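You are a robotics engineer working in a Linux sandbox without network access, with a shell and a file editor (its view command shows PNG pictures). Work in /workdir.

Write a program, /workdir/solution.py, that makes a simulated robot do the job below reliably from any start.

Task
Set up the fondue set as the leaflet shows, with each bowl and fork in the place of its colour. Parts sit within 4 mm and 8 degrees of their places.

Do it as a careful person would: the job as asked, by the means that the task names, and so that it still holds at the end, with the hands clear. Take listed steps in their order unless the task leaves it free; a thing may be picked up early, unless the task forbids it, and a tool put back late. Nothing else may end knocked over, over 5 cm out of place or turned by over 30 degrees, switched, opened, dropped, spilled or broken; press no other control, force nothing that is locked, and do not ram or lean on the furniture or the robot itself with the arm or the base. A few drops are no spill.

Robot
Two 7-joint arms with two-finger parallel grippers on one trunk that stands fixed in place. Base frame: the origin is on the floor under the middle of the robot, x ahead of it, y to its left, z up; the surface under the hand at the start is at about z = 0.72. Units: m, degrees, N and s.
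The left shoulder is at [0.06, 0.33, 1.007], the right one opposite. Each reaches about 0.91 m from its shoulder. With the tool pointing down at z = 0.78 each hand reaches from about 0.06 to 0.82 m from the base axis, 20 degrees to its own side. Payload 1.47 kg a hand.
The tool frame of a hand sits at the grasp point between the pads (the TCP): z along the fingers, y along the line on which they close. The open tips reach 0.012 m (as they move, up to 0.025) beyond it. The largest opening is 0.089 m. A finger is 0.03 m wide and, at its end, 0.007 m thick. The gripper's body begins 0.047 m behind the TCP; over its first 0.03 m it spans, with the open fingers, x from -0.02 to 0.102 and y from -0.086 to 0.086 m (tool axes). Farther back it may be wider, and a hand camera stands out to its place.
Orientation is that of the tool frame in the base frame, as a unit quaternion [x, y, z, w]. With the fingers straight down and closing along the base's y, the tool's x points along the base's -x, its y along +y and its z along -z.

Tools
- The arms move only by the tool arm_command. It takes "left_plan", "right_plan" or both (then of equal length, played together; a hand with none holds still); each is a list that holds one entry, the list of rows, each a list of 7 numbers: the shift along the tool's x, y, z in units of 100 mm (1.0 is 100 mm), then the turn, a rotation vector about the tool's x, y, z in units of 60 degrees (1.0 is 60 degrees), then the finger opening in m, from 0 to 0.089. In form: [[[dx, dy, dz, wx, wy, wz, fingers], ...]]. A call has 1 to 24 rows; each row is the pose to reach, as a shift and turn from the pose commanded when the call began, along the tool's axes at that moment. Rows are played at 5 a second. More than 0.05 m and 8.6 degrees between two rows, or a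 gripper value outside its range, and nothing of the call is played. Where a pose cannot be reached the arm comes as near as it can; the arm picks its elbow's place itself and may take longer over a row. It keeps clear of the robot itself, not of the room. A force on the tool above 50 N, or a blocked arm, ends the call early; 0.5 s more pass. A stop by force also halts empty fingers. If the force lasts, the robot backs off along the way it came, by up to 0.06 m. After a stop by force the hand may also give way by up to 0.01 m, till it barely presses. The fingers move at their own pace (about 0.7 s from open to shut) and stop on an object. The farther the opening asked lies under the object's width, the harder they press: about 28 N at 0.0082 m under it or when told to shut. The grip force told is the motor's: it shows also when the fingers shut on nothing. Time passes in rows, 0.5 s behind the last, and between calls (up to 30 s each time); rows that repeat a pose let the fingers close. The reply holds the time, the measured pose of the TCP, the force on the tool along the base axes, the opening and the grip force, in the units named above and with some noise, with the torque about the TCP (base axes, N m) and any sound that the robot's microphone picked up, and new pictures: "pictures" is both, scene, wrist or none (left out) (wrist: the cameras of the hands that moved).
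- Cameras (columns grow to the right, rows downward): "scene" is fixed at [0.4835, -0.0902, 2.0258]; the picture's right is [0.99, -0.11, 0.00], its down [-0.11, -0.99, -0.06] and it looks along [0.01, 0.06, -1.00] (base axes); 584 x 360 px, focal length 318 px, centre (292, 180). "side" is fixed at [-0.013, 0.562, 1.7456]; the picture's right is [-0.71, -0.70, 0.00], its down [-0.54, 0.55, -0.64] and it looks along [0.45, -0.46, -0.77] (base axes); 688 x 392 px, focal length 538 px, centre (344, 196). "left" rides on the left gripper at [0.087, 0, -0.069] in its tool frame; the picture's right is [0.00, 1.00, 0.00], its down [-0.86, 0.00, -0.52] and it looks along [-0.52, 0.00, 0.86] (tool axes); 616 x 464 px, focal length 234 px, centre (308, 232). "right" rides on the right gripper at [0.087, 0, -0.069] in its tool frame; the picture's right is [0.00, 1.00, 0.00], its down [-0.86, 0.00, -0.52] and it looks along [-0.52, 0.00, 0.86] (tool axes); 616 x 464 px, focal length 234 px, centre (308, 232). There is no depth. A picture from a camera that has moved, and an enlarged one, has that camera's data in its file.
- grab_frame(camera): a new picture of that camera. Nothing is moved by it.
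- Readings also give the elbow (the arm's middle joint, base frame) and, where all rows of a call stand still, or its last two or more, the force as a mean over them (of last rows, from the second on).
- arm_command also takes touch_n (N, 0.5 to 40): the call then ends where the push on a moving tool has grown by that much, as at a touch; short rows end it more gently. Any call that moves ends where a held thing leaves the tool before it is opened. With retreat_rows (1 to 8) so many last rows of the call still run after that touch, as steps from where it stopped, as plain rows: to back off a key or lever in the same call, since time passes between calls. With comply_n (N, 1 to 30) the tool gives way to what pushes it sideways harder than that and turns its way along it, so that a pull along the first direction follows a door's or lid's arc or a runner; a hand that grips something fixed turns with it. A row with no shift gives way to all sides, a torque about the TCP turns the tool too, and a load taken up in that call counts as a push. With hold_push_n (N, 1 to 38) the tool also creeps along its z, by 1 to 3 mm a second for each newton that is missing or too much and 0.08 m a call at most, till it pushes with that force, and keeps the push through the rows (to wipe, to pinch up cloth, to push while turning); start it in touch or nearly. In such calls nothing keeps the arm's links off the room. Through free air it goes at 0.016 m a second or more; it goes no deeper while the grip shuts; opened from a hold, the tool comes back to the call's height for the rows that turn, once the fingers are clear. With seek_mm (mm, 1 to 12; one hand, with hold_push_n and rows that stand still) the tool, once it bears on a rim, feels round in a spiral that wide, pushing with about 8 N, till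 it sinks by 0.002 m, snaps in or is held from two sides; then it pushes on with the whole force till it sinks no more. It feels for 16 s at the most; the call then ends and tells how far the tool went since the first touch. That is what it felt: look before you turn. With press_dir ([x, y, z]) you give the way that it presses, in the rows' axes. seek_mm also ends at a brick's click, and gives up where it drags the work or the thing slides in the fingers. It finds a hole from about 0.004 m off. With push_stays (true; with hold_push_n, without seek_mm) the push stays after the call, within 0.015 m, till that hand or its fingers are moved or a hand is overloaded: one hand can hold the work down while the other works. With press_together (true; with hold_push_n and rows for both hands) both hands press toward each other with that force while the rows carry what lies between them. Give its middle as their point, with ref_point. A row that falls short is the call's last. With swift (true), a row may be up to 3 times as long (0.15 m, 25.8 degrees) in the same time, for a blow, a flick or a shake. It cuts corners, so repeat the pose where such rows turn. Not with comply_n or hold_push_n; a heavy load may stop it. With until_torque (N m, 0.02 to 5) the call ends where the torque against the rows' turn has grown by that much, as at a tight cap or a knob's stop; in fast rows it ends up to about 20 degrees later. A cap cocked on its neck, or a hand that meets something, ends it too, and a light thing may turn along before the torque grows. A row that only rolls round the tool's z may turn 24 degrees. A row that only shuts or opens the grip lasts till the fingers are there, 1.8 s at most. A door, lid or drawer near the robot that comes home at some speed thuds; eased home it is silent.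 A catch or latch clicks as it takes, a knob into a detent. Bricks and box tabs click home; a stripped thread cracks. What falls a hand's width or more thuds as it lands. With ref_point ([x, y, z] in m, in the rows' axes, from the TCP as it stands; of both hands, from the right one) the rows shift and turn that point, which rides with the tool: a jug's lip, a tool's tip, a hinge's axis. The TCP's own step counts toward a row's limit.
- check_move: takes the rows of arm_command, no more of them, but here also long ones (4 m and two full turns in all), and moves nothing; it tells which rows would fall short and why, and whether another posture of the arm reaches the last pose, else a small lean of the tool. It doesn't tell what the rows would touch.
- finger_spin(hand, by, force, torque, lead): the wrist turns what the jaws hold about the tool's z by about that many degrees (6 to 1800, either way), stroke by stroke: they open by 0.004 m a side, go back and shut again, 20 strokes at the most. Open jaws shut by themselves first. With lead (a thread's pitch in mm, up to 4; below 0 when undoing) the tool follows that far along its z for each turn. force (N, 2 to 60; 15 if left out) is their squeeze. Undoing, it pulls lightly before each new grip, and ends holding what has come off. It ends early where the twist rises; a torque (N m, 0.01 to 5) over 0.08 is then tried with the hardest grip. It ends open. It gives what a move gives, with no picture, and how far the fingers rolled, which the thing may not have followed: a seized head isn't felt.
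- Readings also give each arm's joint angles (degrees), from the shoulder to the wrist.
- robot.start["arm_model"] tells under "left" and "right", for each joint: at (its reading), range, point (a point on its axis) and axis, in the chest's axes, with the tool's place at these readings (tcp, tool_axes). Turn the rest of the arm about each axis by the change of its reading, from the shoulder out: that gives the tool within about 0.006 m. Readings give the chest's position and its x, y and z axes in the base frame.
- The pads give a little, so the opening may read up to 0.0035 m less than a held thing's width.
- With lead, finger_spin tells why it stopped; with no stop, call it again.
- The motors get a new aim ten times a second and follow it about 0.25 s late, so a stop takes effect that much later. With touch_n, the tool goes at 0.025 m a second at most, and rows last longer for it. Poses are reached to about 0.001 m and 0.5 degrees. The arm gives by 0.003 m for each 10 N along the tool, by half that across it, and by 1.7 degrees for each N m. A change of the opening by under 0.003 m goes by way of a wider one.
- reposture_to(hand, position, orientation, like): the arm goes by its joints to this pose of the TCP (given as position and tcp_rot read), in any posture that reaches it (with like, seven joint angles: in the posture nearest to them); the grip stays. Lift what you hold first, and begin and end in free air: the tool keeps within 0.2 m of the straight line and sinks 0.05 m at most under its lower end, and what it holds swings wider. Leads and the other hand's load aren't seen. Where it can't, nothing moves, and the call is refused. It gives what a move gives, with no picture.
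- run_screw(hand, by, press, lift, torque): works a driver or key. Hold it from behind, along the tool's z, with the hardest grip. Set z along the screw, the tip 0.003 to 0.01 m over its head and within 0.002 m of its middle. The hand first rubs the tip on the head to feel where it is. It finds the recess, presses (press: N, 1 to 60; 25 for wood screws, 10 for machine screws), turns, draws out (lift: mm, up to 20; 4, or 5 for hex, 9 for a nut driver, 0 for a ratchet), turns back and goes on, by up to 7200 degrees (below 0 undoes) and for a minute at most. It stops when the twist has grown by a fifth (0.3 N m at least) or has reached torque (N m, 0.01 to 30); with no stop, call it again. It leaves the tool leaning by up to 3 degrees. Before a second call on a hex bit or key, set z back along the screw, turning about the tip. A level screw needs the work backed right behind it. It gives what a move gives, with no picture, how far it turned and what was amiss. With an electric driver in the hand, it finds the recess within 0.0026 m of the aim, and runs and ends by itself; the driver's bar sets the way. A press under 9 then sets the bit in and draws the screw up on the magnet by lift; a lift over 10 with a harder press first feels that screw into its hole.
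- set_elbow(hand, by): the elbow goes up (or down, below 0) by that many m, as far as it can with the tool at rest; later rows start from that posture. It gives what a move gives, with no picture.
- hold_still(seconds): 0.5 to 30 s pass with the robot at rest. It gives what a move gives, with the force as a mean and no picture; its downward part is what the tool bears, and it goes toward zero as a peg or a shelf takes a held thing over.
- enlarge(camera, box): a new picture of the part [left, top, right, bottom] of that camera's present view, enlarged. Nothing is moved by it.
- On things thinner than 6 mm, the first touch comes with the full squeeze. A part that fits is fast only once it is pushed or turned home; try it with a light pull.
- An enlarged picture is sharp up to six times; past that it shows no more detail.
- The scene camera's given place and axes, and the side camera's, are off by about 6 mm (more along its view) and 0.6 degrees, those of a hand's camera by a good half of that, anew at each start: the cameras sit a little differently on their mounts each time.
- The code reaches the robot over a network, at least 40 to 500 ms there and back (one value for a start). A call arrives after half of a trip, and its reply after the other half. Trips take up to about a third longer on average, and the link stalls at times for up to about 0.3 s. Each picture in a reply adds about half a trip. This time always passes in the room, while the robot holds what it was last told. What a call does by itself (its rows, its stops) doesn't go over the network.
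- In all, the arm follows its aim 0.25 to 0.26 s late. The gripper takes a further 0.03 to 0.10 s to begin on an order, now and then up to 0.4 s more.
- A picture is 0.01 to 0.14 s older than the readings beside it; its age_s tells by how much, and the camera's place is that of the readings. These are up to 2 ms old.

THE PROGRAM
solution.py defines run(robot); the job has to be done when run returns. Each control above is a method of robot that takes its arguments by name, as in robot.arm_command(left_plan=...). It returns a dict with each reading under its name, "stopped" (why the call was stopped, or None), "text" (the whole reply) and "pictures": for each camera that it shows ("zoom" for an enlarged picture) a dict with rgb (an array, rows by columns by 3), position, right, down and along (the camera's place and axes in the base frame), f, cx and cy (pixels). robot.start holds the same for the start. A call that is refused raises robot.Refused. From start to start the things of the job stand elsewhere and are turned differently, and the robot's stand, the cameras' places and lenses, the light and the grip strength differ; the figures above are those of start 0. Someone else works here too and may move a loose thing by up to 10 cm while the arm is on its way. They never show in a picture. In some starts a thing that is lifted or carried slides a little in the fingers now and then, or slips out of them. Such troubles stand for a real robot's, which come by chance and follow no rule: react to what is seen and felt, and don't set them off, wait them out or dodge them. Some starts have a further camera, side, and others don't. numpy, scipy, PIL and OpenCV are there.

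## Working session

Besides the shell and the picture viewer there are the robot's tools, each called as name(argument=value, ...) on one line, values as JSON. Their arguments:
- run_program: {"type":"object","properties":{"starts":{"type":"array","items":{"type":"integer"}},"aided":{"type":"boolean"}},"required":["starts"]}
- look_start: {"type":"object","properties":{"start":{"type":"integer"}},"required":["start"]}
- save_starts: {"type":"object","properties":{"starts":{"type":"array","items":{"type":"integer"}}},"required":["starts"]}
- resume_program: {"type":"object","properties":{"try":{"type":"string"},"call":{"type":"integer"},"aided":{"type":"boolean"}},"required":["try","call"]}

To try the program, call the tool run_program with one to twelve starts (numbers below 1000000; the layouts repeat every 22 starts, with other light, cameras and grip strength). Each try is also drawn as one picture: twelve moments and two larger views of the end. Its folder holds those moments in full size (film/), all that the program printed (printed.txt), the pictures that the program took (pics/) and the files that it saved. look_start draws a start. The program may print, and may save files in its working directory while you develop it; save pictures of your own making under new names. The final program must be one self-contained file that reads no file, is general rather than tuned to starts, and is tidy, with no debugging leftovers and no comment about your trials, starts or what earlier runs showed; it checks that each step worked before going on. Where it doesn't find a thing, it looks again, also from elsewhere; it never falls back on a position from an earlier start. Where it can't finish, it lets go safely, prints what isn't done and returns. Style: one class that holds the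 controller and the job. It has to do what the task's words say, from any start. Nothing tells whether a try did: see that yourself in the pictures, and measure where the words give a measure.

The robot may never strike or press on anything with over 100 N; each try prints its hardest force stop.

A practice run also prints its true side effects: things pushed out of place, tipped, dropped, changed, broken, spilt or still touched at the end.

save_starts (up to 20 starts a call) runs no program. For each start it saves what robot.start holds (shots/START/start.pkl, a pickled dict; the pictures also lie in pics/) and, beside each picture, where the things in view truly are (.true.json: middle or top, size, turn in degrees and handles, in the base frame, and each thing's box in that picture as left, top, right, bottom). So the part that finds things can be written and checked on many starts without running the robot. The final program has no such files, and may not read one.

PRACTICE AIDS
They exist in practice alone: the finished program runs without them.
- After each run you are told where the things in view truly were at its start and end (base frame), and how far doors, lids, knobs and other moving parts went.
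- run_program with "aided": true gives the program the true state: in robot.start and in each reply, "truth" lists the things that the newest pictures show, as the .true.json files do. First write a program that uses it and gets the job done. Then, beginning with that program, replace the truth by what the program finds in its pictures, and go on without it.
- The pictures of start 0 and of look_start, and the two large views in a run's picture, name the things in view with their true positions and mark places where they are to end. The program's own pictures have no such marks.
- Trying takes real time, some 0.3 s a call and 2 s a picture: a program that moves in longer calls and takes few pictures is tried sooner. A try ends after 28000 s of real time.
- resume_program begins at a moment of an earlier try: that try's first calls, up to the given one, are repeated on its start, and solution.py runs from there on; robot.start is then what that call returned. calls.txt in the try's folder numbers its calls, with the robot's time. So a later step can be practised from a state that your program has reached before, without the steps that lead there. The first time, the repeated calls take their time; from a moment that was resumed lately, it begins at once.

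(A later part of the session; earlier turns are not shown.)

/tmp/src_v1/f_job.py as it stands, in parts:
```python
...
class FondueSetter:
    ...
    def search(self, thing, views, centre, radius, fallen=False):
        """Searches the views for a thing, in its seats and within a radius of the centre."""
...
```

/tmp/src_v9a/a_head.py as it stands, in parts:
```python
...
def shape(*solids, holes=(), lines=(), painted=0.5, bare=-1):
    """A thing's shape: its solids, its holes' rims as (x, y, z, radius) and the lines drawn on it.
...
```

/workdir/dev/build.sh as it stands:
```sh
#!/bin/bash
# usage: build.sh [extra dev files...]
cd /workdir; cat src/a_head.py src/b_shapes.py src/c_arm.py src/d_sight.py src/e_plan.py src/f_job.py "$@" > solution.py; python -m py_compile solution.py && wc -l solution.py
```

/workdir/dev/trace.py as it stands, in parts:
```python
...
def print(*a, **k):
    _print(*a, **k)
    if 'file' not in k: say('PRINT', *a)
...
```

View /tmp/m.png

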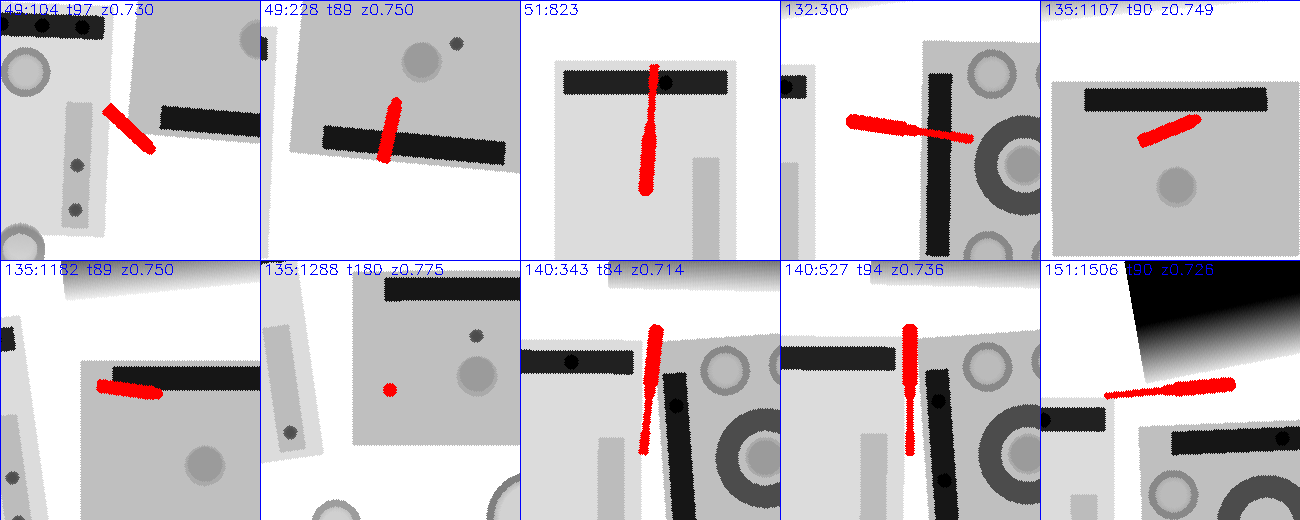

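```bash
cd /workdir; time dev/mk.sh "-d 0.2 41 42 47" "1 5 13 17 21" 70; python -m pyflakes <(cat src/a_head.py src/b_shapes.py src/c_arm.py src/d_sight.py src/e_plan.py src/f_job.py) 2>&1 | head
```

```text
start 41
   DROP tea light 0 [0.431 0.037 0.752]
Setback: the tea light slipped out of the fingers.
   DROP blue fork 90 [ 0.606 -0.066  0.75 ]
Setback: the blue fork slipped out of the fingers.
      8 Setback: no hand can bring the blue fork to its place.
   DROP lid 0 [ 0.435 -0.065  0.765]
Setback: the lid slipped out of the fingers.
      8 Setback: no hand can bring the lid to its place.
Not done: blue fork, lid.
   326 calls 1061s sim 158 pics, cpu 120s, wrong: ['blue fork', 'lid']
start 42
   DROP leg 90 [ 0.588 -0.039  0.75 ]
Setback: the leg slipped out of the fingers.
   DROP leg 90 [0.504 0.048 0.75 ]
Setback: the leg slipped out of the fingers.
   DROP blue bowl 0 [ 0.505 -0.098  0.765]
Setback: the blue bowl slipped out of the fingers.
   DROP blue fork 90 [ 0.634 -0.026  0.75 ]
Setback: the blue fork slipped out of the fingers.
      8 Setback: no hand can bring the blue fork to its place.
   DROP lid 0 [ 0.673 -0.03   0.741]
Setback: the lid slipped out of the fingers.
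      8 Setback: no hand can bring the lid to its place.
Not done: blue fork, lid.
   371 calls 1199s sim 175 pics, cpu 145s, wrong: ['blue fork', 'lid']
start 47
   DROP leg 90 [ 0.662 -0.131  0.75 ]
Setback: the leg slipped out of the fingers.
   DROP yellow bowl 0 [0.708 0.111 0.741]
Setback: the yellow bowl slipped out of the fingers.
The fondue set is set up.
   283 calls 849s sim 119 pics, cpu 22s, wrong: []
start 1
The fondue set is set up.
   262 calls 798s sim 105 pics, cpu 36s, wrong: []
start 5
The fondue set is set up.
   249 calls 739s sim 105 pics, cpu 23s, wrong: []
start 13
The fondue set is set up.
   261 calls 774s sim 110 pics, cpu 19s, wrong: []
start 17
The fondue set is set up.
   257 calls 768s sim 105 pics, cpu 25s, wrong: []
start 21
The fondue set is set up.
   244 calls 716s sim 105 pics, cpu 15s, wrong: []
python3.13: No module named pyflakes
real	4m47.504s
user	6m37.407s
sys	0m2.204s
```

```bash
cd /workdir; python - <<'EOF'
import glob,re
for d in sorted(glob.glob('runs/0*_start*')):
    r=int(d[5:8])
    if r in (16,17,24) or r<15: continue
    try: L=open(d+'/log.txt').read().split('\n')
    except: continue
    for i,l in enumerate(L):
        if 'slipped out' in l:
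            mv=[x for x in L[max(0,i-12):i] if ' at [' in x][-3:]
            print(d[5:],l.split('the ')[1][:12],' | '.join(re.sub(r'\[(\d+) (\d+)s\]\s+(\w) (n\d+) (\w*) at (\[.*?\]).*',r'\2s \4 \5 \6',x) for x in mv))
EOF
```

```text
015_start19 cup slipped  263s n4 T4 [ 0.5094 -0.0256  0.7666] | 264s n3  [ 0.5091 -0.025   0.7686] | 266s n6 T20 [ 0.5081 -0.0265  0.8037]
015_start19 cup slipped  445s n4 T4 [ 0.5099 -0.0342  0.7665] | 446s n3  [ 0.5102 -0.0336  0.768 ] | 448s n6 T20 [ 0.5097 -0.0331  0.8112]
015_start4 yellow bowl  662s n3  [ 0.4485 -0.0477  0.7684] | 664s n6 T20 [ 0.4485 -0.0462  0.8121] | 666s n24  [ 0.4733 -0.0434  0.8548]
015_start8 leg slipped  322s n3  [0.4848 0.0625 0.7958] | 324s n5 T20 [0.4848 0.0626 0.8314] | 326s n24  [ 0.4421 -0.1356  0.8561]
018_start102 lid slipped  767s n3  [ 0.6305 -0.4111  0.7821] | 769s n6 T20 [ 0.6301 -0.4113  0.8269] | 771s n24  [ 0.5999 -0.4071  0.9518]
018_start99 blue bowl sl 465s n3  [0.4566 0.4084 0.7679] | 466s n6 T20 [0.4561 0.4079 0.8126] | 469s n24  [0.4079 0.3595 0.8569]
020_start114 green bowl s 500s n4 T4 [0.8524 0.248  0.7697] | 502s n3  [0.8524 0.248  0.7701] | 504s n6 T20 [0.8525 0.2465 0.8043]
020_start118 blue bowl sl 450s n3  [0.6327 0.2312 0.7779] | 452s n6 T20 [0.6325 0.2309 0.8234] | 455s n24  [0.6124 0.1562 0.9059]
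020_start123 ring slipped 378s n3  [ 0.6744 -0.417   0.7652] | 379s n6 T20 [ 0.6746 -0.4162  0.8087] | 382s n22  [ 0.5783 -0.238   0.8513]
020_start123 red bowl sli 590s n5 T4 [0.5088 0.3021 0.7706] | 593s n3  [0.5089 0.3023 0.7709] | 594s n6 T20 [0.5094 0.3023 0.8114]
020_start126 yellow bowl  570s n3  [0.8493 0.2647 0.7689] | 571s n6 T20 [0.849  0.2636 0.8129] | 574s n24  [0.8494 0.264  0.8138]
020_start127 blue bowl sl 442s n3  [0.8392 0.3811 0.7706] | 444s n6 T20 [0.8394 0.3814 0.8148] | 446s n24  [0.8341 0.3548 0.9047]
020_start129 pot slipped  969s n6 T4 [ 0.3435 -0.2781  0.7867] | 972s n3  [ 0.3438 -0.278   0.7865] | 974s n6 T20 [ 0.3431 -0.2776  0.8317]
021_start201 lid slipped  1004s n5 T4 [ 0.4566 -0.3258  0.7751] | 1006s n3  [ 0.4565 -0.3258  0.7752] | 1008s n6 T20 [ 0.4562 -0.3265  0.8134]
021_start202 ring slipped 457s n4 T4 [ 0.6691 -0.3607  0.7642] | 459s n3  [ 0.6693 -0.3608  0.7655] | 460s n6 T20 [ 0.6685 -0.3604  0.7964]
021_start202 pot slipped  1341s n6 T20 [ 0.6111 -0.4238  0.8361] | 1344s n24  [ 0.6118 -0.3198  0.8728] | 1349s n24  [ 0.61   -0.2587  0.8801]
021_start205 green bowl s 532s n4 T4 [0.8412 0.3574 0.7687] | 534s n3  [0.8413 0.3573 0.769 ] | 535s n6 T20 [0.8415 0.3573 0.8023]
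021_start209 leg slipped  277s n3  [0.526  0.1951 0.7952] | 279s n5 T20 [0.5254 0.1955 0.8327] | 282s n19  [0.5451 0.1149 0.8343]
021_start211 blue fork sl 617s n3  [0.7369 0.2017 0.8957] | 618s n13 T20 [0.7363 0.2021 1.0076] | 624s n22  [0.6477 0.0636 1.0094]
021_start211 blue fork sl 660s n3  [0.5475 0.2109 0.7567] | 662s n6 T20 [0.5489 0.2115 0.8025] | 664s n24  [0.5433 0.1638 0.8321]
022_start214 pot slipped  907s n3  [ 0.5858 -0.5508  0.7893] | 908s n6 T20 [ 0.5862 -0.5501  0.8353] | 911s n24  [ 0.6352 -0.4822  0.8612]
022_start215 cup slipped  223s n3  [ 0.4522 -0.0544  0.7581] | 225s n6 T20 [ 0.4514 -0.0555  0.8037] | 227s n12  [ 0.5751 -0.0189  0.8062]
022_start221 blue bowl sl 462s n3  [0.431  0.0665 0.7677] | 464s n6 T20 [0.4306 0.0666 0.8127] | 467s n8  [ 0.4647 -0.0551  0.8161]
022_start221 red bowl sli 694s n3  [0.4282 0.2242 0.7669] | 696s n6 T20 [0.428  0.2245 0.812 ] | 698s n24  [0.5706 0.0641 0.8142]
023_start238 leg slipped  367s n3  [0.4206 0.2439 0.7974] | 369s n5 T20 [0.4206 0.2436 0.8349] | 371s n14  [0.4203 0.2436 0.8349]
```

```bash
cd /workdir; dev/build.sh; rm -rf /tmp/src_v9; cp -r src /tmp/src_v9; awk 'length>120' solution.py; python - <<'EOF'
import ast,re,collections
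s=open('solution.py').read(); t=ast.parse(s)
words=collections.Counter(re.findall(r'[A-Za-z_][A-Za-z_0-9]*',s))
defs=[n.name for n in ast.walk(t) if isinstance(n,(ast.FunctionDef,ast.ClassDef))]+[x.id for n in t.body if isinstance(n,ast.Assign) for y in n.targets for x in ast.walk(y) if isinstance(x,ast.Name)]
print('unused',[d for d in defs if words[d]<2]); print('classes',[n.name for n in ast.walk(t) if isinstance(n,ast.ClassDef)])
print([l for l in s.split('\n') if re.search(r'truth|open\(|pickle|trial run|start \d|debug|TODO',l)])
EOF
grep -n "^# ---" -B2 solution.py | head -50; md5sum solution.py
```

```text
1752 solution.py
unused ['run', '__init__']
classes ['FondueSetter']
[]
24-
25-
26:# ---------------------------------------------------------------- poses
--
115-
116-
117:# ---------------------------------------------------------------- solids
--
253-    return apply(thing.pose, thing.shape.skin)
254-
255:# ---------------------------------------------------------------- the set
--
345-}
346-
347:# ---------------------------------------------------------------- the robot's build
--
410-
411-
412:# ---------------------------------------------------------------- seeing
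--
833-
834-
835:# ---------------------------------------------------------------- planning
--
1067-
1068-
1069:# ---------------------------------------------------------------- the job
af94814252157692895d643f9bdbb984  solution.py
```

```bash
cd /workdir; sed -i '1s/^$/\n/' src/b_shapes.py src/c_arm.py; dev/build.sh; grep -n "^# ---" -B2 solution.py | sed -n 9,16p; cp src/* /tmp/src_v9/; cp solution.py /tmp/solution_v9.py; md5sum solution.py
```

```text
1754 solution.py
254-
255-
256:# ---------------------------------------------------------------- the set
--
347-
348-
349:# ---------------------------------------------------------------- the robot's build
--
a0fc0cfebca6920c501f71d7f2498f20  solution.py
```

run_program(starts=[242,243,244,245,246,247,248,249,250,251,252,253])

```text
start 242: the program ran to its end; ended at 1089 s after 385 calls; force stops 0; side effects: none; picture: runs/025_start242/film.png
truly, at the start (base frame, m): fondue board middle [0.543, -0.08, 0.779], turned -1.0 degrees; stand leg middle [0.415, 0.195, 0.768], turned -90.0 degrees; stand leg middle [0.47, 0.195, 0.768], turned -90.0 degrees; stand leg middle [0.525, 0.195, 0.768], turned -90.0 degrees; candle cup middle [0.378, -0.539, 0.732], turned 54.0 degrees; tea light middle [0.311, -0.427, 0.728], turned -75.0 degrees; pot ring middle [0.597, -0.278, 0.744], turned -90.0 degrees; fondue pot middle [0.455, -0.31, 0.758], turned 0.0 degrees; fondue lid middle [0.537, -0.471, 0.75], turned -90.0 degrees; red dip bowl middle [0.499, 0.082, 0.741], turned -45.0 degrees; red fondue fork middle [0.64, 0.245, 0.824], turned -90.0 degrees; yellow dip bowl middle [0.647, 0.408, 0.741], turned -33.0 degrees; yellow fondue fork middle [0.64, 0.345, 0.824], turned -90.0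 degrees; green dip bowl middle [0.36, 0.1, 0.741], turned -15.0 degrees; green fondue fork middle [0.64, 0.195, 0.824], turned -90.0 degrees; blue dip bowl middle [0.521, 0.252, 0.749], turned -32.0 degrees
truly, at the end (base frame, m): fondue board middle [0.543, -0.081, 0.779], turned -1.0 degrees; stand leg middle [0.502, -0.124, 0.77], turned -91.0 degrees; stand leg middle [0.544, -0.054, 0.77], turned -85.0 degrees; stand leg middle [0.584, -0.125, 0.77], turned -90.0 degrees; candle cup middle [0.543, -0.101, 0.744], turned 63.0 degrees; tea light middle [0.543, -0.101, 0.756], turned -82.0 degrees; pot ring middle [0.543, -0.1, 0.804], turned -120.0 degrees; fondue pot middle [0.543, -0.131, 0.831], turned 0.0 degrees; fondue lid middle [0.542, -0.1, 0.875], turned -90.0 degrees; red dip bowl middle [0.43, -0.142, 0.753], turned -45.0 degrees; red fondue fork middle [0.472, 0.005, 0.83], turned -1.0 degrees; yellow dip bowl middle [0.431, -0.057, 0.753], turned 68.0 degrees; yellow fondue fork middle [0.521, 0.004, 0.83], turned 0.0 degrees; green dip bowl middle [0.656, -0.059, 0.753], turned -36.0 degrees; green fondue fork middle [0.568, 0.005, 0.83], turned -1.0 degrees; blue dip bowl middle [0.654, -0.144, 0.753], turned -13.0 degrees
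The fondue set is set up.

start 243: the program ran to its end; ended at 1187 s after 423 calls; force stops 0; side effects: none; picture: runs/025_start243/film.png
truly, at the start (base frame, m): fondue board middle [0.574, -0.119, 0.779], turned 178.0 degrees; stand leg middle [0.515, 0.095, 0.768], turned -90.0 degrees; stand leg middle [0.57, 0.095, 0.768], turned -90.0 degrees; stand leg middle [0.625, 0.095, 0.768], turned -90.0 degrees; candle cup middle [0.433, -0.426, 0.732], turned 109.0 degrees; tea light middle [0.576, -0.582, 0.733], turned 180.0 degrees; pot ring middle [0.701, -0.371, 0.744], turned -87.0 degrees; fondue pot middle [0.561, -0.411, 0.758], turned 3.0 degrees; fondue lid middle [0.709, -0.499, 0.757], turned -87.0 degrees; red dip bowl middle [0.43, 0.226, 0.741], turned 118.0 degrees; red fondue fork middle [0.74, 0.145, 0.824], turned -90.0 degrees; yellow dip bowl middle [0.839, 0.191, 0.741], turned -4.0 degrees; yellow fondue fork middle [0.74, 0.245, 0.824], turned -90.0 degrees; green dip bowl middle [0.678, 0.264, 0.749], turned 176.0 degrees; green fondue fork middle [0.74, 0.095, 0.824], turned -90.0 degrees; blue dip bowl middle [0.423, 0.132, 0.741], turned -44.0 degrees
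truly, at the end (base frame, m): fondue board middle [0.574, -0.119, 0.779], turned 178.0 degrees; stand leg middle [0.534, -0.075, 0.77], turned -92.0 degrees; stand leg middle [0.616, -0.077, 0.77], turned -92.0 degrees; stand leg middle [0.573, -0.146, 0.77], turned -61.0 degrees; candle cup middle [0.575, -0.1, 0.744], turned 105.0 degrees; tea light middle [0.574, -0.099, 0.756], turned -173.0 degrees; pot ring middle [0.575, -0.1, 0.804], turned -61.0 degrees; fondue pot middle [0.577, -0.068, 0.831], turned 178.0 degrees; fondue lid middle [0.576, -0.099, 0.875], turned -87.0 degrees; red dip bowl middle [0.688, -0.061, 0.753], turned 119.0 degrees; red fondue fork middle [0.643, -0.207, 0.83], turned 173.0 degrees; yellow dip bowl middle [0.685, -0.144, 0.753], turned -33.0 degrees; yellow fondue fork middle [0.596, -0.205, 0.83], turned 180.0 degrees; green dip bowl middle [0.461, -0.138, 0.753], turned 127.0 degrees; green fondue fork middle [0.548, -0.204, 0.83], turned 176.0 degrees; blue dip bowl middle [0.464, -0.055, 0.753], turned -44.0 degrees
The fondue set is set up.

start 244: the program ran to its end; ended at 1142 s after 416 calls; force stops 0; side effects: none; picture: runs/025_start244/film.png
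truly, at the start (base frame, m): fondue board middle [0.543, -0.072, 0.779], turned -175.0 degrees; stand leg middle [0.415, 0.195, 0.768], turned -90.0 degrees; stand leg middle [0.47, 0.195, 0.768], turned -90.0 degrees; stand leg middle [0.525, 0.195, 0.768], turned -90.0 degrees; candle cup middle [0.335, -0.457, 0.732], turned -179.0 degrees; tea light middle [0.463, -0.606, 0.728], turned 92.0 degrees; pot ring middle [0.597, -0.278, 0.744], turned -90.0 degrees; fondue pot middle [0.455, -0.31, 0.758], turned 0.0 degrees; fondue lid middle [0.624, -0.478, 0.75], turned -127.0 degrees; red dip bowl middle [0.409, 0.284, 0.749], turned 88.0 degrees; red fondue fork middle [0.64, 0.245, 0.824], turned -90.0 degrees; yellow dip bowl middle [0.579, 0.402, 0.741], turned -24.0 degrees; yellow fondue fork middle [0.64, 0.345, 0.824], turned -90.0 degrees; green dip bowl middle [0.477, 0.375, 0.749], turned -178.0 degrees; green fondue fork middle [0.64, 0.195, 0.824], turned -90.0 degrees; blue dip bowl middle [0.671, 0.102, 0.741], turned -55.0 degrees
truly, at the end (base frame, m): fondue board middle [0.542, -0.074, 0.779], turned -175.0 degrees; stand leg middle [0.498, -0.034, 0.77], turned -86.0 degrees; stand leg middle [0.579, -0.027, 0.77], turned -87.0 degrees; stand leg middle [0.544, -0.101, 0.77], turned -79.0 degrees; candle cup middle [0.54, -0.054, 0.744], turned -175.0 degrees; tea light middle [0.54, -0.055, 0.756], turned 94.0 degrees; pot ring middle [0.54, -0.054, 0.804], turned -55.0 degrees; fondue pot middle [0.536, -0.023, 0.831], turned -175.0 degrees; fondue lid middle [0.539, -0.054, 0.875], turned -128.0 degrees; red dip bowl middle [0.648, -0.002, 0.753], turned 107.0 degrees; red fondue fork middle [0.62, -0.153, 0.83], turned -178.0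 degrees; yellow dip bowl middle [0.655, -0.086, 0.753], turned -16.0 degrees; yellow fondue fork middle [0.572, -0.157, 0.83], turned -175.0 degrees; green dip bowl middle [0.433, -0.105, 0.753], turned -175.0 degrees; green fondue fork middle [0.525, -0.16, 0.83], turned -175.0 degrees; blue dip bowl middle [0.424, -0.022, 0.753], turned -119.0 degrees
Setback: the blue bowl slipped out of the fingers.
The fondue set is set up.

start 245: the program ran to its end; ended at 1058 s after 444 calls; force stops 0; side effects: none; picture: runs/025_start245/film.png
truly, at the start (base frame, m): fondue board middle [0.645, -0.08, 0.779], turned -90.0 degrees; stand leg middle [0.553, 0.148, 0.768], turned -82.0 degrees; stand leg middle [0.607, 0.156, 0.768], turned -82.0 degrees; stand leg middle [0.661, 0.164, 0.768], turned -82.0 degrees; candle cup middle [0.43, -0.539, 0.732], turned 22.0 degrees; tea light middle [0.789, -0.227, 0.728], turned -98.0 degrees; pot ring middle [0.699, -0.341, 0.744], turned -93.0 degrees; fondue pot middle [0.429, -0.125, 0.75], turned -145.0 degrees; fondue lid middle [0.461, -0.33, 0.746], turned 148.0 degrees; red dip bowl middle [0.446, 0.289, 0.741], turned 29.0 degrees; red fondue fork middle [0.768, 0.229, 0.824], turned -82.0 degrees; yellow dip bowl middle [0.439, 0.092, 0.741], turned 86.0 degrees; yellow fondue fork middle [0.755, 0.328, 0.824], turned -82.0 degrees; green dip bowl middle [0.618, 0.332, 0.749], turned 91.0 degrees; green fondue fork middle [0.775, 0.18, 0.824], turned -82.0 degrees; blue dip bowl middle [0.645, 0.259, 0.749], turned 85.0 degrees
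truly, at the end (base frame, m): fondue board middle [0.645, -0.08, 0.779], turned -90.0 degrees; stand leg middle [0.602, -0.039, 0.77], turned -79.0 degrees; stand leg middle [0.672, -0.08, 0.77], turned -110.0 degrees; stand leg middle [0.601, -0.121, 0.77], turned -80.0 degrees; candle cup middle [0.625, -0.079, 0.744], turned 22.0 degrees; tea light middle [0.625, -0.078, 0.756], turned -78.0 degrees; pot ring middle [0.625, -0.08, 0.804], turned -91.0 degrees; fondue pot middle [0.595, -0.08, 0.831], turned -90.0 degrees; fondue lid middle [0.628, -0.081, 0.875], turned 108.0 degrees; red dip bowl middle [0.583, 0.032, 0.753], turned 31.0 degrees; red fondue fork middle [0.73, -0.008, 0.83], turned -90.0 degrees; yellow dip bowl middle [0.666, 0.032, 0.753], turned 113.0 degrees; yellow fondue fork middle [0.73, -0.055, 0.83], turned -86.0 degrees; green dip bowl middle [0.667, -0.191, 0.753], turned 109.0 degrees; green fondue fork middle [0.73, -0.104, 0.83], turned -90.0 degrees; blue dip bowl middle [0.584, -0.191, 0.753], turned 85.0 degrees
Setback: the green bowl does not go where it should.
Setback: the green bowl slipped out of the fingers.
Setback: the pot is not where it was.
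The fondue set is set up.

start 246: the program ran to its end; ended at 1039 s after 428 calls; force stops 0; side effects: none; picture: runs/025_start246/film.png
truly, at the start (base frame, m): fondue board middle [0.667, -0.126, 0.779], turned -95.0 degrees; stand leg middle [0.515, 0.095, 0.768], turned -90.0 degrees; stand leg middle [0.57, 0.095, 0.768], turned -90.0 degrees; stand leg middle [0.625, 0.095, 0.768], turned -90.0 degrees; candle cup middle [0.453, -0.203, 0.732], turned -58.0 degrees; tea light middle [0.578, -0.658, 0.728], turned 14.0 degrees; pot ring middle [0.71, -0.383, 0.744], turned -86.0 degrees; fondue pot middle [0.57, -0.424, 0.758], turned 4.0 degrees; fondue lid middle [0.769, -0.554, 0.754], turned 73.0 degrees; red dip bowl middle [0.718, 0.312, 0.741], turned 147.0 degrees; red fondue fork middle [0.74, 0.145, 0.824], turned -90.0 degrees; yellow dip bowl middle [0.449, -0.049, 0.741], turned 39.0 degrees; yellow fondue fork middle [0.74, 0.245, 0.824], turned -90.0 degrees; green dip bowl middle [0.855, 0.244, 0.741], turned -37.0 degrees; green fondue fork middle [0.74, 0.095, 0.824], turned -90.0 degrees; blue dip bowl middle [0.438, 0.224, 0.741], turned 60.0 degrees
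truly, at the end (base frame, m): fondue board middle [0.667, -0.127, 0.779], turned -95.0 degrees; stand leg middle [0.62, -0.163, 0.77], turned -85.0 degrees; stand leg middle [0.627, -0.082, 0.77], turned -85.0 degrees; stand leg middle [0.694, -0.129, 0.77], turned -95.0 degrees; candle cup middle [0.647, -0.124, 0.744], turned -54.0 degrees; tea light middle [0.647, -0.124, 0.756], turned 24.0 degrees; pot ring middle [0.647, -0.125, 0.804], turned -95.0 degrees; fondue pot middle [0.617, -0.122, 0.831], turned -95.0 degrees; fondue lid middle [0.647, -0.124, 0.875], turned 69.0 degrees; red dip bowl middle [0.615, -0.009, 0.753], turned 153.0 degrees; red fondue fork middle [0.758, -0.062, 0.83], turned -95.0 degrees; yellow dip bowl middle [0.699, -0.017, 0.753], turned 103.0 degrees; yellow fondue fork middle [0.754, -0.11, 0.83], turned -96.0 degrees; green dip bowl middle [0.678, -0.241, 0.753], turned -32.0 degrees; green fondue fork middle [0.75, -0.159, 0.83], turned -95.0 degrees; blue dip bowl middle [0.596, -0.233, 0.753], turned 69.0 degrees
The fondue set is set up.

start 247: the program ran to its end; ended at 983 s after 391 calls; force stops 0; side effects: none; picture: runs/025_start247/film.png
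truly, at the start (base frame, m): fondue board middle [0.586, -0.036, 0.779], turned 85.0 degrees; stand leg middle [0.396, 0.188, 0.768], turned -92.0 degrees; stand leg middle [0.451, 0.185, 0.768], turned -92.0 degrees; stand leg middle [0.506, 0.183, 0.768], turned -92.0 degrees; candle cup middle [0.328, -0.519, 0.732], turned 111.0 degrees; tea light middle [0.485, -0.438, 0.736], turned -90.0 degrees; pot ring middle [0.597, -0.278, 0.744], turned -90.0 degrees; fondue pot middle [0.368, -0.3, 0.755], turned 0.0 degrees; fondue lid middle [0.638, -0.484, 0.749], turned 179.0 degrees; red dip bowl middle [0.775, 0.291, 0.741], turned 1.0 degrees; red fondue fork middle [0.623, 0.229, 0.824], turned -92.0 degrees; yellow dip bowl middle [0.566, 0.249, 0.749], turned 26.0 degrees; yellow fondue fork middle [0.627, 0.329, 0.824], turned -92.0 degrees; green dip bowl middle [0.494, 0.409, 0.741], turned 140.0 degrees; green fondue fork middle [0.621, 0.179, 0.824], turned -92.0 degrees; blue dip bowl middle [0.351, 0.255, 0.745], turned -1.0 degrees
truly, at the end (base frame, m): fondue board middle [0.586, -0.036, 0.779], turned 85.0 degrees; stand leg middle [0.633, 0.001, 0.77], turned -94.0 degrees; stand leg middle [0.626, -0.08, 0.77], turned -94.0 degrees; stand leg middle [0.559, -0.034, 0.77], turned -91.0 degrees; candle cup middle [0.606, -0.038, 0.744], turned 110.0 degrees; tea light middle [0.606, -0.037, 0.756], turned -82.0 degrees; pot ring middle [0.606, -0.038, 0.804], turned -35.0 degrees; fondue pot middle [0.637, -0.041, 0.831], turned 85.0 degrees; fondue lid middle [0.606, -0.04, 0.878], turned -174.0 degrees; red dip bowl middle [0.639, -0.153, 0.753], turned -1.0 degrees; red fondue fork middle [0.496, -0.101, 0.83], turned -94.0 degrees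; yellow dip bowl middle [0.555, -0.147, 0.753], turned 32.0 degrees; yellow fondue fork middle [0.499, -0.053, 0.83], turned -95.0 degrees; green dip bowl middle [0.573, 0.077, 0.753], turned 144.0 degrees; green fondue fork middle [0.503, -0.005, 0.83], turned -94.0 degrees; blue dip bowl middle [0.657, 0.071, 0.753], turned -88.0 degrees
The fondue set is set up.

start 248: the program ran to its end; ended at 903 s after 381 calls; force stops 0; side effects: none; picture: runs/025_start248/film.png
truly, at the start (base frame, m): fondue board middle [0.508, -0.032, 0.779], turned -172.0 degrees; stand leg middle [0.419, 0.179, 0.768], turned -95.0 degrees; stand leg middle [0.474, 0.174, 0.768], turned -95.0 degrees; stand leg middle [0.529, 0.169, 0.768], turned -95.0 degrees; candle cup middle [0.588, -0.543, 0.732], turned 8.0 degrees; tea light middle [0.768, -0.318, 0.728], turned -162.0 degrees; pot ring middle [0.597, -0.278, 0.744], turned -90.0 degrees; fondue pot middle [0.394, -0.302, 0.758], turned -27.0 degrees; fondue lid middle [0.597, -0.406, 0.757], turned -90.0 degrees; red dip bowl middle [0.409, 0.318, 0.749], turned -81.0 degrees; red fondue fork middle [0.648, 0.208, 0.824], turned -95.0 degrees; yellow dip bowl middle [0.558, 0.237, 0.749], turned 129.0 degrees; yellow fondue fork middle [0.657, 0.307, 0.824], turned -95.0 degrees; green dip bowl middle [0.592, 0.329, 0.749], turned -172.0 degrees; green fondue fork middle [0.643, 0.158, 0.824], turned -95.0 degrees; blue dip bowl middle [0.336, 0.176, 0.741], turned 136.0 degrees
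truly, at the end (base frame, m): fondue board middle [0.508, -0.032, 0.779], turned -172.0 degrees; stand leg middle [0.462, 0.005, 0.77], turned -93.0 degrees; stand leg middle [0.512, -0.059, 0.77], turned -93.0 degrees; stand leg middle [0.543, 0.016, 0.77], turned -93.0 degrees; candle cup middle [0.506, -0.013, 0.744], turned 5.0 degrees; tea light middle [0.506, -0.013, 0.756], turned -165.0 degrees; pot ring middle [0.506, -0.013, 0.804], turned -52.0 degrees; fondue pot middle [0.5, 0.018, 0.831], turned -172.0 degrees; fondue lid middle [0.507, -0.014, 0.875], turned -92.0 degrees; red dip bowl middle [0.611, 0.044, 0.753], turned -84.0 degrees; red fondue fork middle [0.592, -0.107, 0.83], turned -172.0 degrees; yellow dip bowl middle [0.622, -0.04, 0.753], turned 135.0 degrees; yellow fondue fork middle [0.543, -0.113, 0.83], turned -173.0 degrees; green dip bowl middle [0.4, -0.07, 0.753], turned 133.0 degrees; green fondue fork middle [0.496, -0.12, 0.83], turned -171.0 degrees; blue dip bowl middle [0.39, 0.014, 0.753], turned 135.0 degrees
The fondue set is set up.

start 249: the program ran to its end; ended at 1031 s after 417 calls; force stops 0; side effects: none; picture: runs/025_start249/film.png
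truly, at the start (base frame, m): fondue board middle [0.623, -0.027, 0.779], turned -179.0 degrees; stand leg middle [0.515, 0.195, 0.768], turned -90.0 degrees; stand leg middle [0.57, 0.195, 0.768], turned -90.0 degrees; stand leg middle [0.625, 0.195, 0.768], turned -90.0 degrees; candle cup middle [0.443, -0.259, 0.732], turned -134.0 degrees; tea light middle [0.439, -0.354, 0.728], turned 109.0 degrees; pot ring middle [0.711, -0.287, 0.744], turned -94.0 degrees; fondue pot middle [0.567, -0.309, 0.758], turned -4.0 degrees; fondue lid middle [0.704, -0.494, 0.749], turned -38.0 degrees; red dip bowl middle [0.744, 0.432, 0.741], turned -74.0 degrees; red fondue fork middle [0.74, 0.245, 0.824], turned -90.0 degrees; yellow dip bowl middle [0.434, 0.278, 0.741], turned -47.0 degrees; yellow fondue fork middle [0.74, 0.345, 0.824], turned -90.0 degrees; green dip bowl middle [0.845, 0.356, 0.741], turned -37.0 degrees; green fondue fork middle [0.74, 0.195, 0.824], turned -90.0 degrees; blue dip bowl middle [0.528, 0.416, 0.741], turned 140.0 degrees
truly, at the end (base frame, m): fondue board middle [0.623, -0.027, 0.779], turned -179.0 degrees; stand leg middle [0.623, -0.054, 0.77], turned -88.0 degrees; stand leg middle [0.581, 0.016, 0.77], turned -88.0 degrees; stand leg middle [0.662, 0.017, 0.77], turned -89.0 degrees; candle cup middle [0.622, -0.007, 0.744], turned -133.0 degrees; tea light middle [0.622, -0.008, 0.756], turned 108.0 degrees; pot ring middle [0.623, -0.007, 0.804], turned -59.0 degrees; fondue pot middle [0.622, 0.024, 0.831], turned -179.0 degrees; fondue lid middle [0.621, -0.007, 0.875], turned -17.0 degrees; red dip bowl middle [0.733, 0.037, 0.753], turned -34.0 degrees; red fondue fork middle [0.696, -0.111, 0.83], turned -179.0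 degrees; yellow dip bowl middle [0.736, -0.046, 0.753], turned -28.0 degrees; yellow fondue fork middle [0.649, -0.111, 0.83], turned -178.0 degrees; green dip bowl middle [0.511, -0.051, 0.753], turned 173.0 degrees; green fondue fork middle [0.6, -0.113, 0.83], turned -179.0 degrees; blue dip bowl middle [0.51, 0.032, 0.753], turned 142.0 degrees
The fondue set is set up.

start 250: the program ran to its end; ended at 968 s after 371 calls; force stops 0; side effects: none; picture: runs/025_start250/film.png
truly, at the start (base frame, m): fondue board middle [0.591, -0.108, 0.779], turned 4.0 degrees; stand leg middle [0.486, 0.062, 0.768], turned -90.0 degrees; stand leg middle [0.541, 0.061, 0.768], turned -90.0 degrees; stand leg middle [0.596, 0.061, 0.768], turned -90.0 degrees; candle cup middle [0.555, -0.595, 0.732], turned -95.0 degrees; tea light middle [0.591, -0.513, 0.736], turned 25.0 degrees; pot ring middle [0.663, -0.334, 0.744], turned -93.0 degrees; fondue pot middle [0.442, -0.417, 0.758], turned -163.0 degrees; fondue lid middle [0.727, -0.518, 0.75], turned -20.0 degrees; red dip bowl middle [0.743, 0.291, 0.741], turned -2.0 degrees; red fondue fork middle [0.711, 0.111, 0.824], turned -90.0 degrees; yellow dip bowl middle [0.497, 0.152, 0.749], turned -34.0 degrees; yellow fondue fork middle [0.711, 0.211, 0.824], turned -90.0 degrees; green dip bowl middle [0.463, 0.298, 0.741], turned 93.0 degrees; green fondue fork middle [0.711, 0.061, 0.824], turned -90.0 degrees; blue dip bowl middle [0.635, 0.233, 0.749], turned -102.0 degrees
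truly, at the end (base frame, m): fondue board middle [0.591, -0.108, 0.779], turned 4.0 degrees; stand leg middle [0.554, -0.154, 0.77], turned -86.0 degrees; stand leg middle [0.635, -0.149, 0.77], turned -86.0 degrees; stand leg middle [0.589, -0.081, 0.77], turned -86.0 degrees; candle cup middle [0.593, -0.128, 0.744], turned -92.0 degrees; tea light middle [0.593, -0.127, 0.756], turned 30.0 degrees; pot ring middle [0.593, -0.128, 0.804], turned -116.0 degrees; fondue pot middle [0.595, -0.159, 0.831], turned 5.0 degrees; fondue lid middle [0.594, -0.128, 0.875], turned -17.0 degrees; red dip bowl middle [0.483, -0.178, 0.753], turned 21.0 degrees; red fondue fork middle [0.514, -0.028, 0.83], turned -177.0 degrees; yellow dip bowl middle [0.479, -0.094, 0.753], turned -42.0 degrees; yellow fondue fork middle [0.562, -0.025, 0.83], turned -176.0 degrees; green dip bowl middle [0.701, -0.079, 0.753], turned 97.0 degrees; green fondue fork middle [0.609, -0.021, 0.83], turned -176.0 degrees; blue dip bowl middle [0.707, -0.163, 0.753], turned -55.0 degrees
The fondue set is set up.

start 251: the program ran to its end; ended at 1388 s after 530 calls; force stops 0; side effects: none; picture: runs/025_start251/film.png
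truly, at the start (base frame, m): fondue board middle [0.479, -0.025, 0.779], turned 11.0 degrees; stand leg middle [0.415, 0.195, 0.768], turned -90.0 degrees; stand leg middle [0.47, 0.195, 0.768], turned -90.0 degrees; stand leg middle [0.525, 0.195, 0.768], turned -90.0 degrees; candle cup middle [0.535, -0.403, 0.74], turned 129.0 degrees; tea light middle [0.47, -0.542, 0.728], turned -76.0 degrees; pot ring middle [0.613, -0.293, 0.744], turned -90.0 degrees; fondue pot middle [0.339, -0.278, 0.75], turned 1.0 degrees; fondue lid middle [0.666, -0.463, 0.754], turned -138.0 degrees; red dip bowl middle [0.348, 0.175, 0.741], turned 37.0 degrees; red fondue fork middle [0.64, 0.245, 0.824], turned -90.0 degrees; yellow dip bowl middle [0.472, 0.251, 0.749], turned 167.0 degrees; yellow fondue fork middle [0.64, 0.345, 0.824], turned -90.0 degrees; green dip bowl middle [0.582, 0.281, 0.749], turned -119.0 degrees; green fondue fork middle [0.64, 0.195, 0.824], turned -90.0 degrees; blue dip bowl middle [0.84, 0.308, 0.741], turned -129.0 degrees
truly, at the end (base frame, m): fondue board middle [0.479, -0.028, 0.779], turned 11.0 degrees; stand leg middle [0.447, -0.078, 0.77], turned -105.0 degrees; stand leg middle [0.527, -0.063, 0.77], turned -89.0 degrees; stand leg middle [0.474, -0.001, 0.77], turned -78.0 degrees; candle cup middle [0.483, -0.048, 0.744], turned 130.0 degrees; tea light middle [0.483, -0.049, 0.756], turned -68.0 degrees; pot ring middle [0.483, -0.047, 0.804], turned -109.0 degrees; fondue pot middle [0.49, -0.078, 0.831], turned 11.0 degrees; fondue lid middle [0.485, -0.047, 0.875], turned -133.0 degrees; red dip bowl middle [0.381, -0.11, 0.753], turned 38.0 degrees; red fondue fork middle [0.392, 0.042, 0.83], turned -169.0 degrees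; yellow dip bowl middle [0.365, -0.028, 0.753], turned 167.0 degrees; yellow fondue fork middle [0.438, 0.051, 0.83], turned -169.0 degrees; green dip bowl middle [0.584, 0.015, 0.753], turned 149.0 degrees; green fondue fork middle [0.486, 0.06, 0.83], turned -169.0 degrees; blue dip bowl middle [0.6, -0.067, 0.753], turned -118.0 degrees
Setback: the leg slipped out of the fingers.
Setback: the blue fork slipped out of the fingers.
Setback: the blue fork slipped out of the fingers.
Setback: the lid slipped out of the fingers.
The fondue set is set up.

start 252: the program ran to its end; ended at 983 s after 416 calls; force stops 0; side effects: none; picture: runs/025_start252/film.png
truly, at the start (base frame, m): fondue board middle [0.604, -0.022, 0.779], turned -98.0 degrees; stand leg middle [0.536, 0.234, 0.768], turned -90.0 degrees; stand leg middle [0.591, 0.234, 0.768], turned -90.0 degrees; stand leg middle [0.646, 0.234, 0.768], turned -90.0 degrees; candle cup middle [0.39, -0.501, 0.732], turned -96.0 degrees; tea light middle [0.611, -0.546, 0.728], turned 166.0 degrees; pot ring middle [0.647, -0.278, 0.744], turned -90.0 degrees; fondue pot middle [0.404, -0.352, 0.749], turned -94.0 degrees; fondue lid middle [0.499, -0.521, 0.741], turned 0.0 degrees; red dip bowl middle [0.64, 0.394, 0.749], turned 3.0 degrees; red fondue fork middle [0.761, 0.284, 0.824], turned -90.0 degrees; yellow dip bowl middle [0.421, 0.338, 0.741], turned 68.0 degrees; yellow fondue fork middle [0.761, 0.384, 0.824], turned -90.0 degrees; green dip bowl middle [0.389, 0.067, 0.741], turned -60.0 degrees; green fondue fork middle [0.761, 0.234, 0.824], turned -90.0 degrees; blue dip bowl middle [0.629, 0.3, 0.749], turned 33.0 degrees
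truly, at the end (base frame, m): fondue board middle [0.604, -0.022, 0.779], turned -98.0 degrees; stand leg middle [0.567, 0.025, 0.77], turned -89.0 degrees; stand leg middle [0.631, -0.026, 0.77], turned -88.0 degrees; stand leg middle [0.555, -0.056, 0.77], turned -88.0 degrees; candle cup middle [0.584, -0.02, 0.744], turned -96.0 degrees; tea light middle [0.584, -0.02, 0.756], turned 177.0 degrees; pot ring middle [0.585, -0.019, 0.804], turned -98.0 degrees; fondue pot middle [0.554, -0.016, 0.831], turned -99.0 degrees; fondue lid middle [0.586, -0.019, 0.875], turned 1.0 degrees; red dip bowl middle [0.56, 0.098, 0.753], turned 1.0 degrees; red fondue fork middle [0.699, 0.037, 0.83], turned -98.0 degrees; yellow dip bowl middle [0.642, 0.086, 0.753], turned 69.0 degrees; yellow fondue fork middle [0.692, -0.011, 0.83], turned -98.0 degrees; green dip bowl middle [0.609, -0.136, 0.753], turned -62.0 degrees; green fondue fork middle [0.685, -0.058, 0.83], turned -103.0 degrees; blue dip bowl middle [0.527, -0.124, 0.753], turned 38.0 degrees
Setback: the grip on the red bowl missed.
Setback: the red bowl is not where it was.
The fondue set is set up.

start 253: the program ran to its end; ended at 1082 s after 403 calls; force stops 0; side effects: none; picture: runs/025_start253/film.png
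truly, at the start (base frame, m): fondue board middle [0.553, -0.03, 0.779], turned -91.0 degrees; stand leg middle [0.415, 0.195, 0.768], turned -90.0 degrees; stand leg middle [0.47, 0.195, 0.768], turned -90.0 degrees; stand leg middle [0.525, 0.195, 0.768], turned -90.0 degrees; candle cup middle [0.333, -0.293, 0.732], turned 131.0 degrees; tea light middle [0.327, -0.392, 0.728], turned 29.0 degrees; pot ring middle [0.597, -0.278, 0.744], turned -90.0 degrees; fondue pot middle [0.455, -0.31, 0.758], turned 0.0 degrees; fondue lid middle [0.597, -0.497, 0.746], turned 150.0 degrees; red dip bowl middle [0.853, 0.358, 0.741], turned -76.0 degrees; red fondue fork middle [0.64, 0.245, 0.824], turned -90.0 degrees; yellow dip bowl middle [0.761, 0.349, 0.741], turned 166.0 degrees; yellow fondue fork middle [0.64, 0.345, 0.824], turned -90.0 degrees; green dip bowl middle [0.328, 0.196, 0.741], turned -16.0 degrees; green fondue fork middle [0.64, 0.195, 0.824], turned -90.0 degrees; blue dip bowl middle [0.456, 0.407, 0.741], turned -79.0 degrees
truly, at the end (base frame, m): fondue board middle [0.553, -0.03, 0.779], turned -91.0 degrees; stand leg middle [0.51, -0.07, 0.77], turned -92.0 degrees; stand leg middle [0.581, -0.03, 0.77], turned -91.0 degrees; stand leg middle [0.51, 0.012, 0.77], turned -91.0 degrees; candle cup middle [0.533, -0.029, 0.744], turned 117.0 degrees; tea light middle [0.533, -0.029, 0.756], turned 28.0 degrees; pot ring middle [0.533, -0.029, 0.804], turned -90.0 degrees; fondue pot middle [0.502, -0.031, 0.831], turned -88.0 degrees; fondue lid middle [0.535, -0.031, 0.875], turned 149.0 degrees; red dip bowl middle [0.493, 0.084, 0.753], turned -146.0 degrees; red fondue fork middle [0.639, 0.041, 0.83], turned -90.0 degrees;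 yellow dip bowl middle [0.576, 0.082, 0.753], turned 169.0 degrees; yellow fondue fork middle [0.638, -0.006, 0.83], turned -90.0 degrees; green dip bowl middle [0.574, -0.141, 0.753], turned -18.0 degrees; green fondue fork middle [0.638, -0.054, 0.83], turned -91.0 degrees; blue dip bowl middle [0.491, -0.141, 0.753], turned -78.0 degrees
Setback: the cup is not where it was.
The fondue set is set up.
```

```bash
cd /workdir; ls runs/025_start247 runs/025_start247/film; ls runs/025_start247/pics | tail -24; tail -32 runs/025_start247/calls.txt | cut -c1-220
```

```text
runs/025_start247:
calls.txt
film
film.png
pics
printed.txt
solution.py

runs/025_start247/film:
00_0s.png
01_27s.png
02_82s.png
03_107s.png
04_169s.png
05_251s.png
06_325s.png
07_408s.png
08_511s.png
09_639s.png
10_796s.png
11_983s.png
391_zoom.json
391_zoom.png
399_zoom.json
399_zoom.png
401_zoom.json
401_zoom.png
406_zoom.json
406_zoom.png
408_zoom.json
408_zoom.png
411_zoom.json
411_zoom.png
413_zoom.json
413_zoom.png
420_zoom.json
420_zoom.png
428_zoom.json
428_zoom.png
430_zoom.json
430_zoom.png
432_zoom.json
432_zoom.png
434_zoom.json
434_zoom.png
360 899.1 s arm_command
361 900.6 s arm_command
362 903.7 s arm_command
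363 903.8 s enlarge
364 905.5 s arm_command
365 905.6 s enlarge
366 912.8 s arm_command
367 917.1 s arm_command
368 917.3 s enlarge
369 918.9 s arm_command
370 919.1 s enlarge
371 921.3 s arm_command
372 923.3 s arm_command
373 924.8 s arm_command
374 927.4 s arm_command
375 933.3 s arm_command
376 935.8 s arm_command
377 935.9 s enlarge
378 938.3 s arm_command
379 940.5 s arm_command
380 957.8 s arm_command
381 959.1 s arm_command
382 960.6 s arm_command
383 963.4 s arm_command
384 963.6 s enlarge
385 965.6 s arm_command
386 965.8 s enlarge
387 970.0 s arm_command
388 970.1 s enlarge
389 975.8 s arm_command
390 975.9 s enlarge
391 983.2 s arm_command
```

View /workdir/runs/025_start247/film.png

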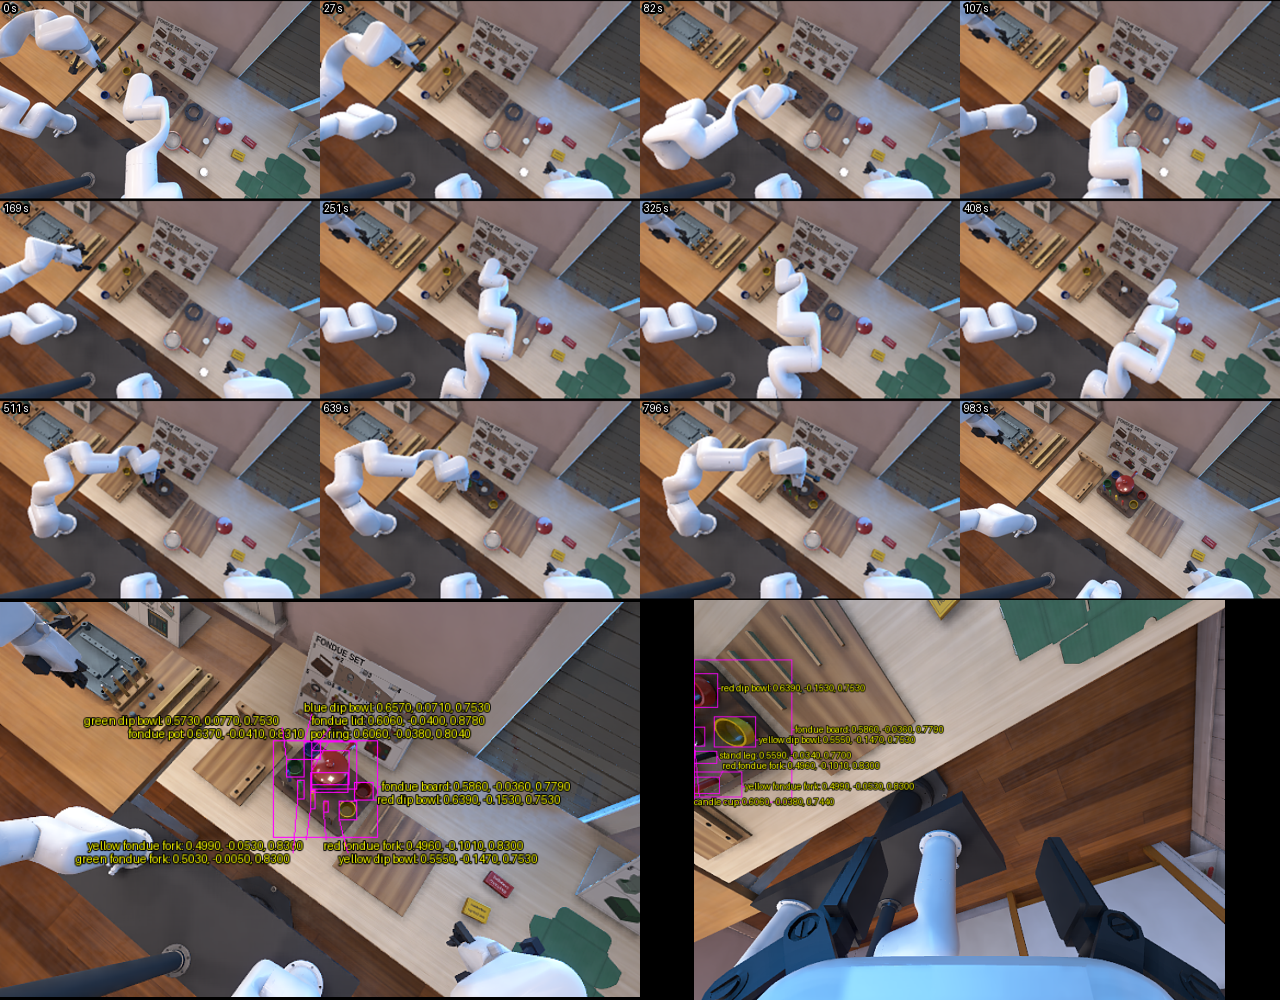

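```bash
cd /workdir; python - <<'EOF'
import cv2,numpy as np
ims=[cv2.imread(f'runs/025_start247/pics/{n}_zoom.png') for n in (420,428,430,432,434)]
print([i.shape for i in ims])
out=[]
for i in ims:
    k=min(520/i.shape[1],420/i.shape[0]); j=cv2.resize(i,None,fx=k,fy=k,interpolation=cv2.INTER_CUBIC); c=np.zeros((420,520,3),np.uint8); c[:j.shape[0],:j.shape[1]]=j; out.append(c)
out.append(0*out[0]); cv2.imwrite('/tmp/m.png',np.vstack([np.hstack(out[:3]),np.hstack(out[3:])]))
EOF
```

```text
[(464, 616, 3), (464, 616, 3), (464, 616, 3), (464, 616, 3), (464, 616, 3)]
```

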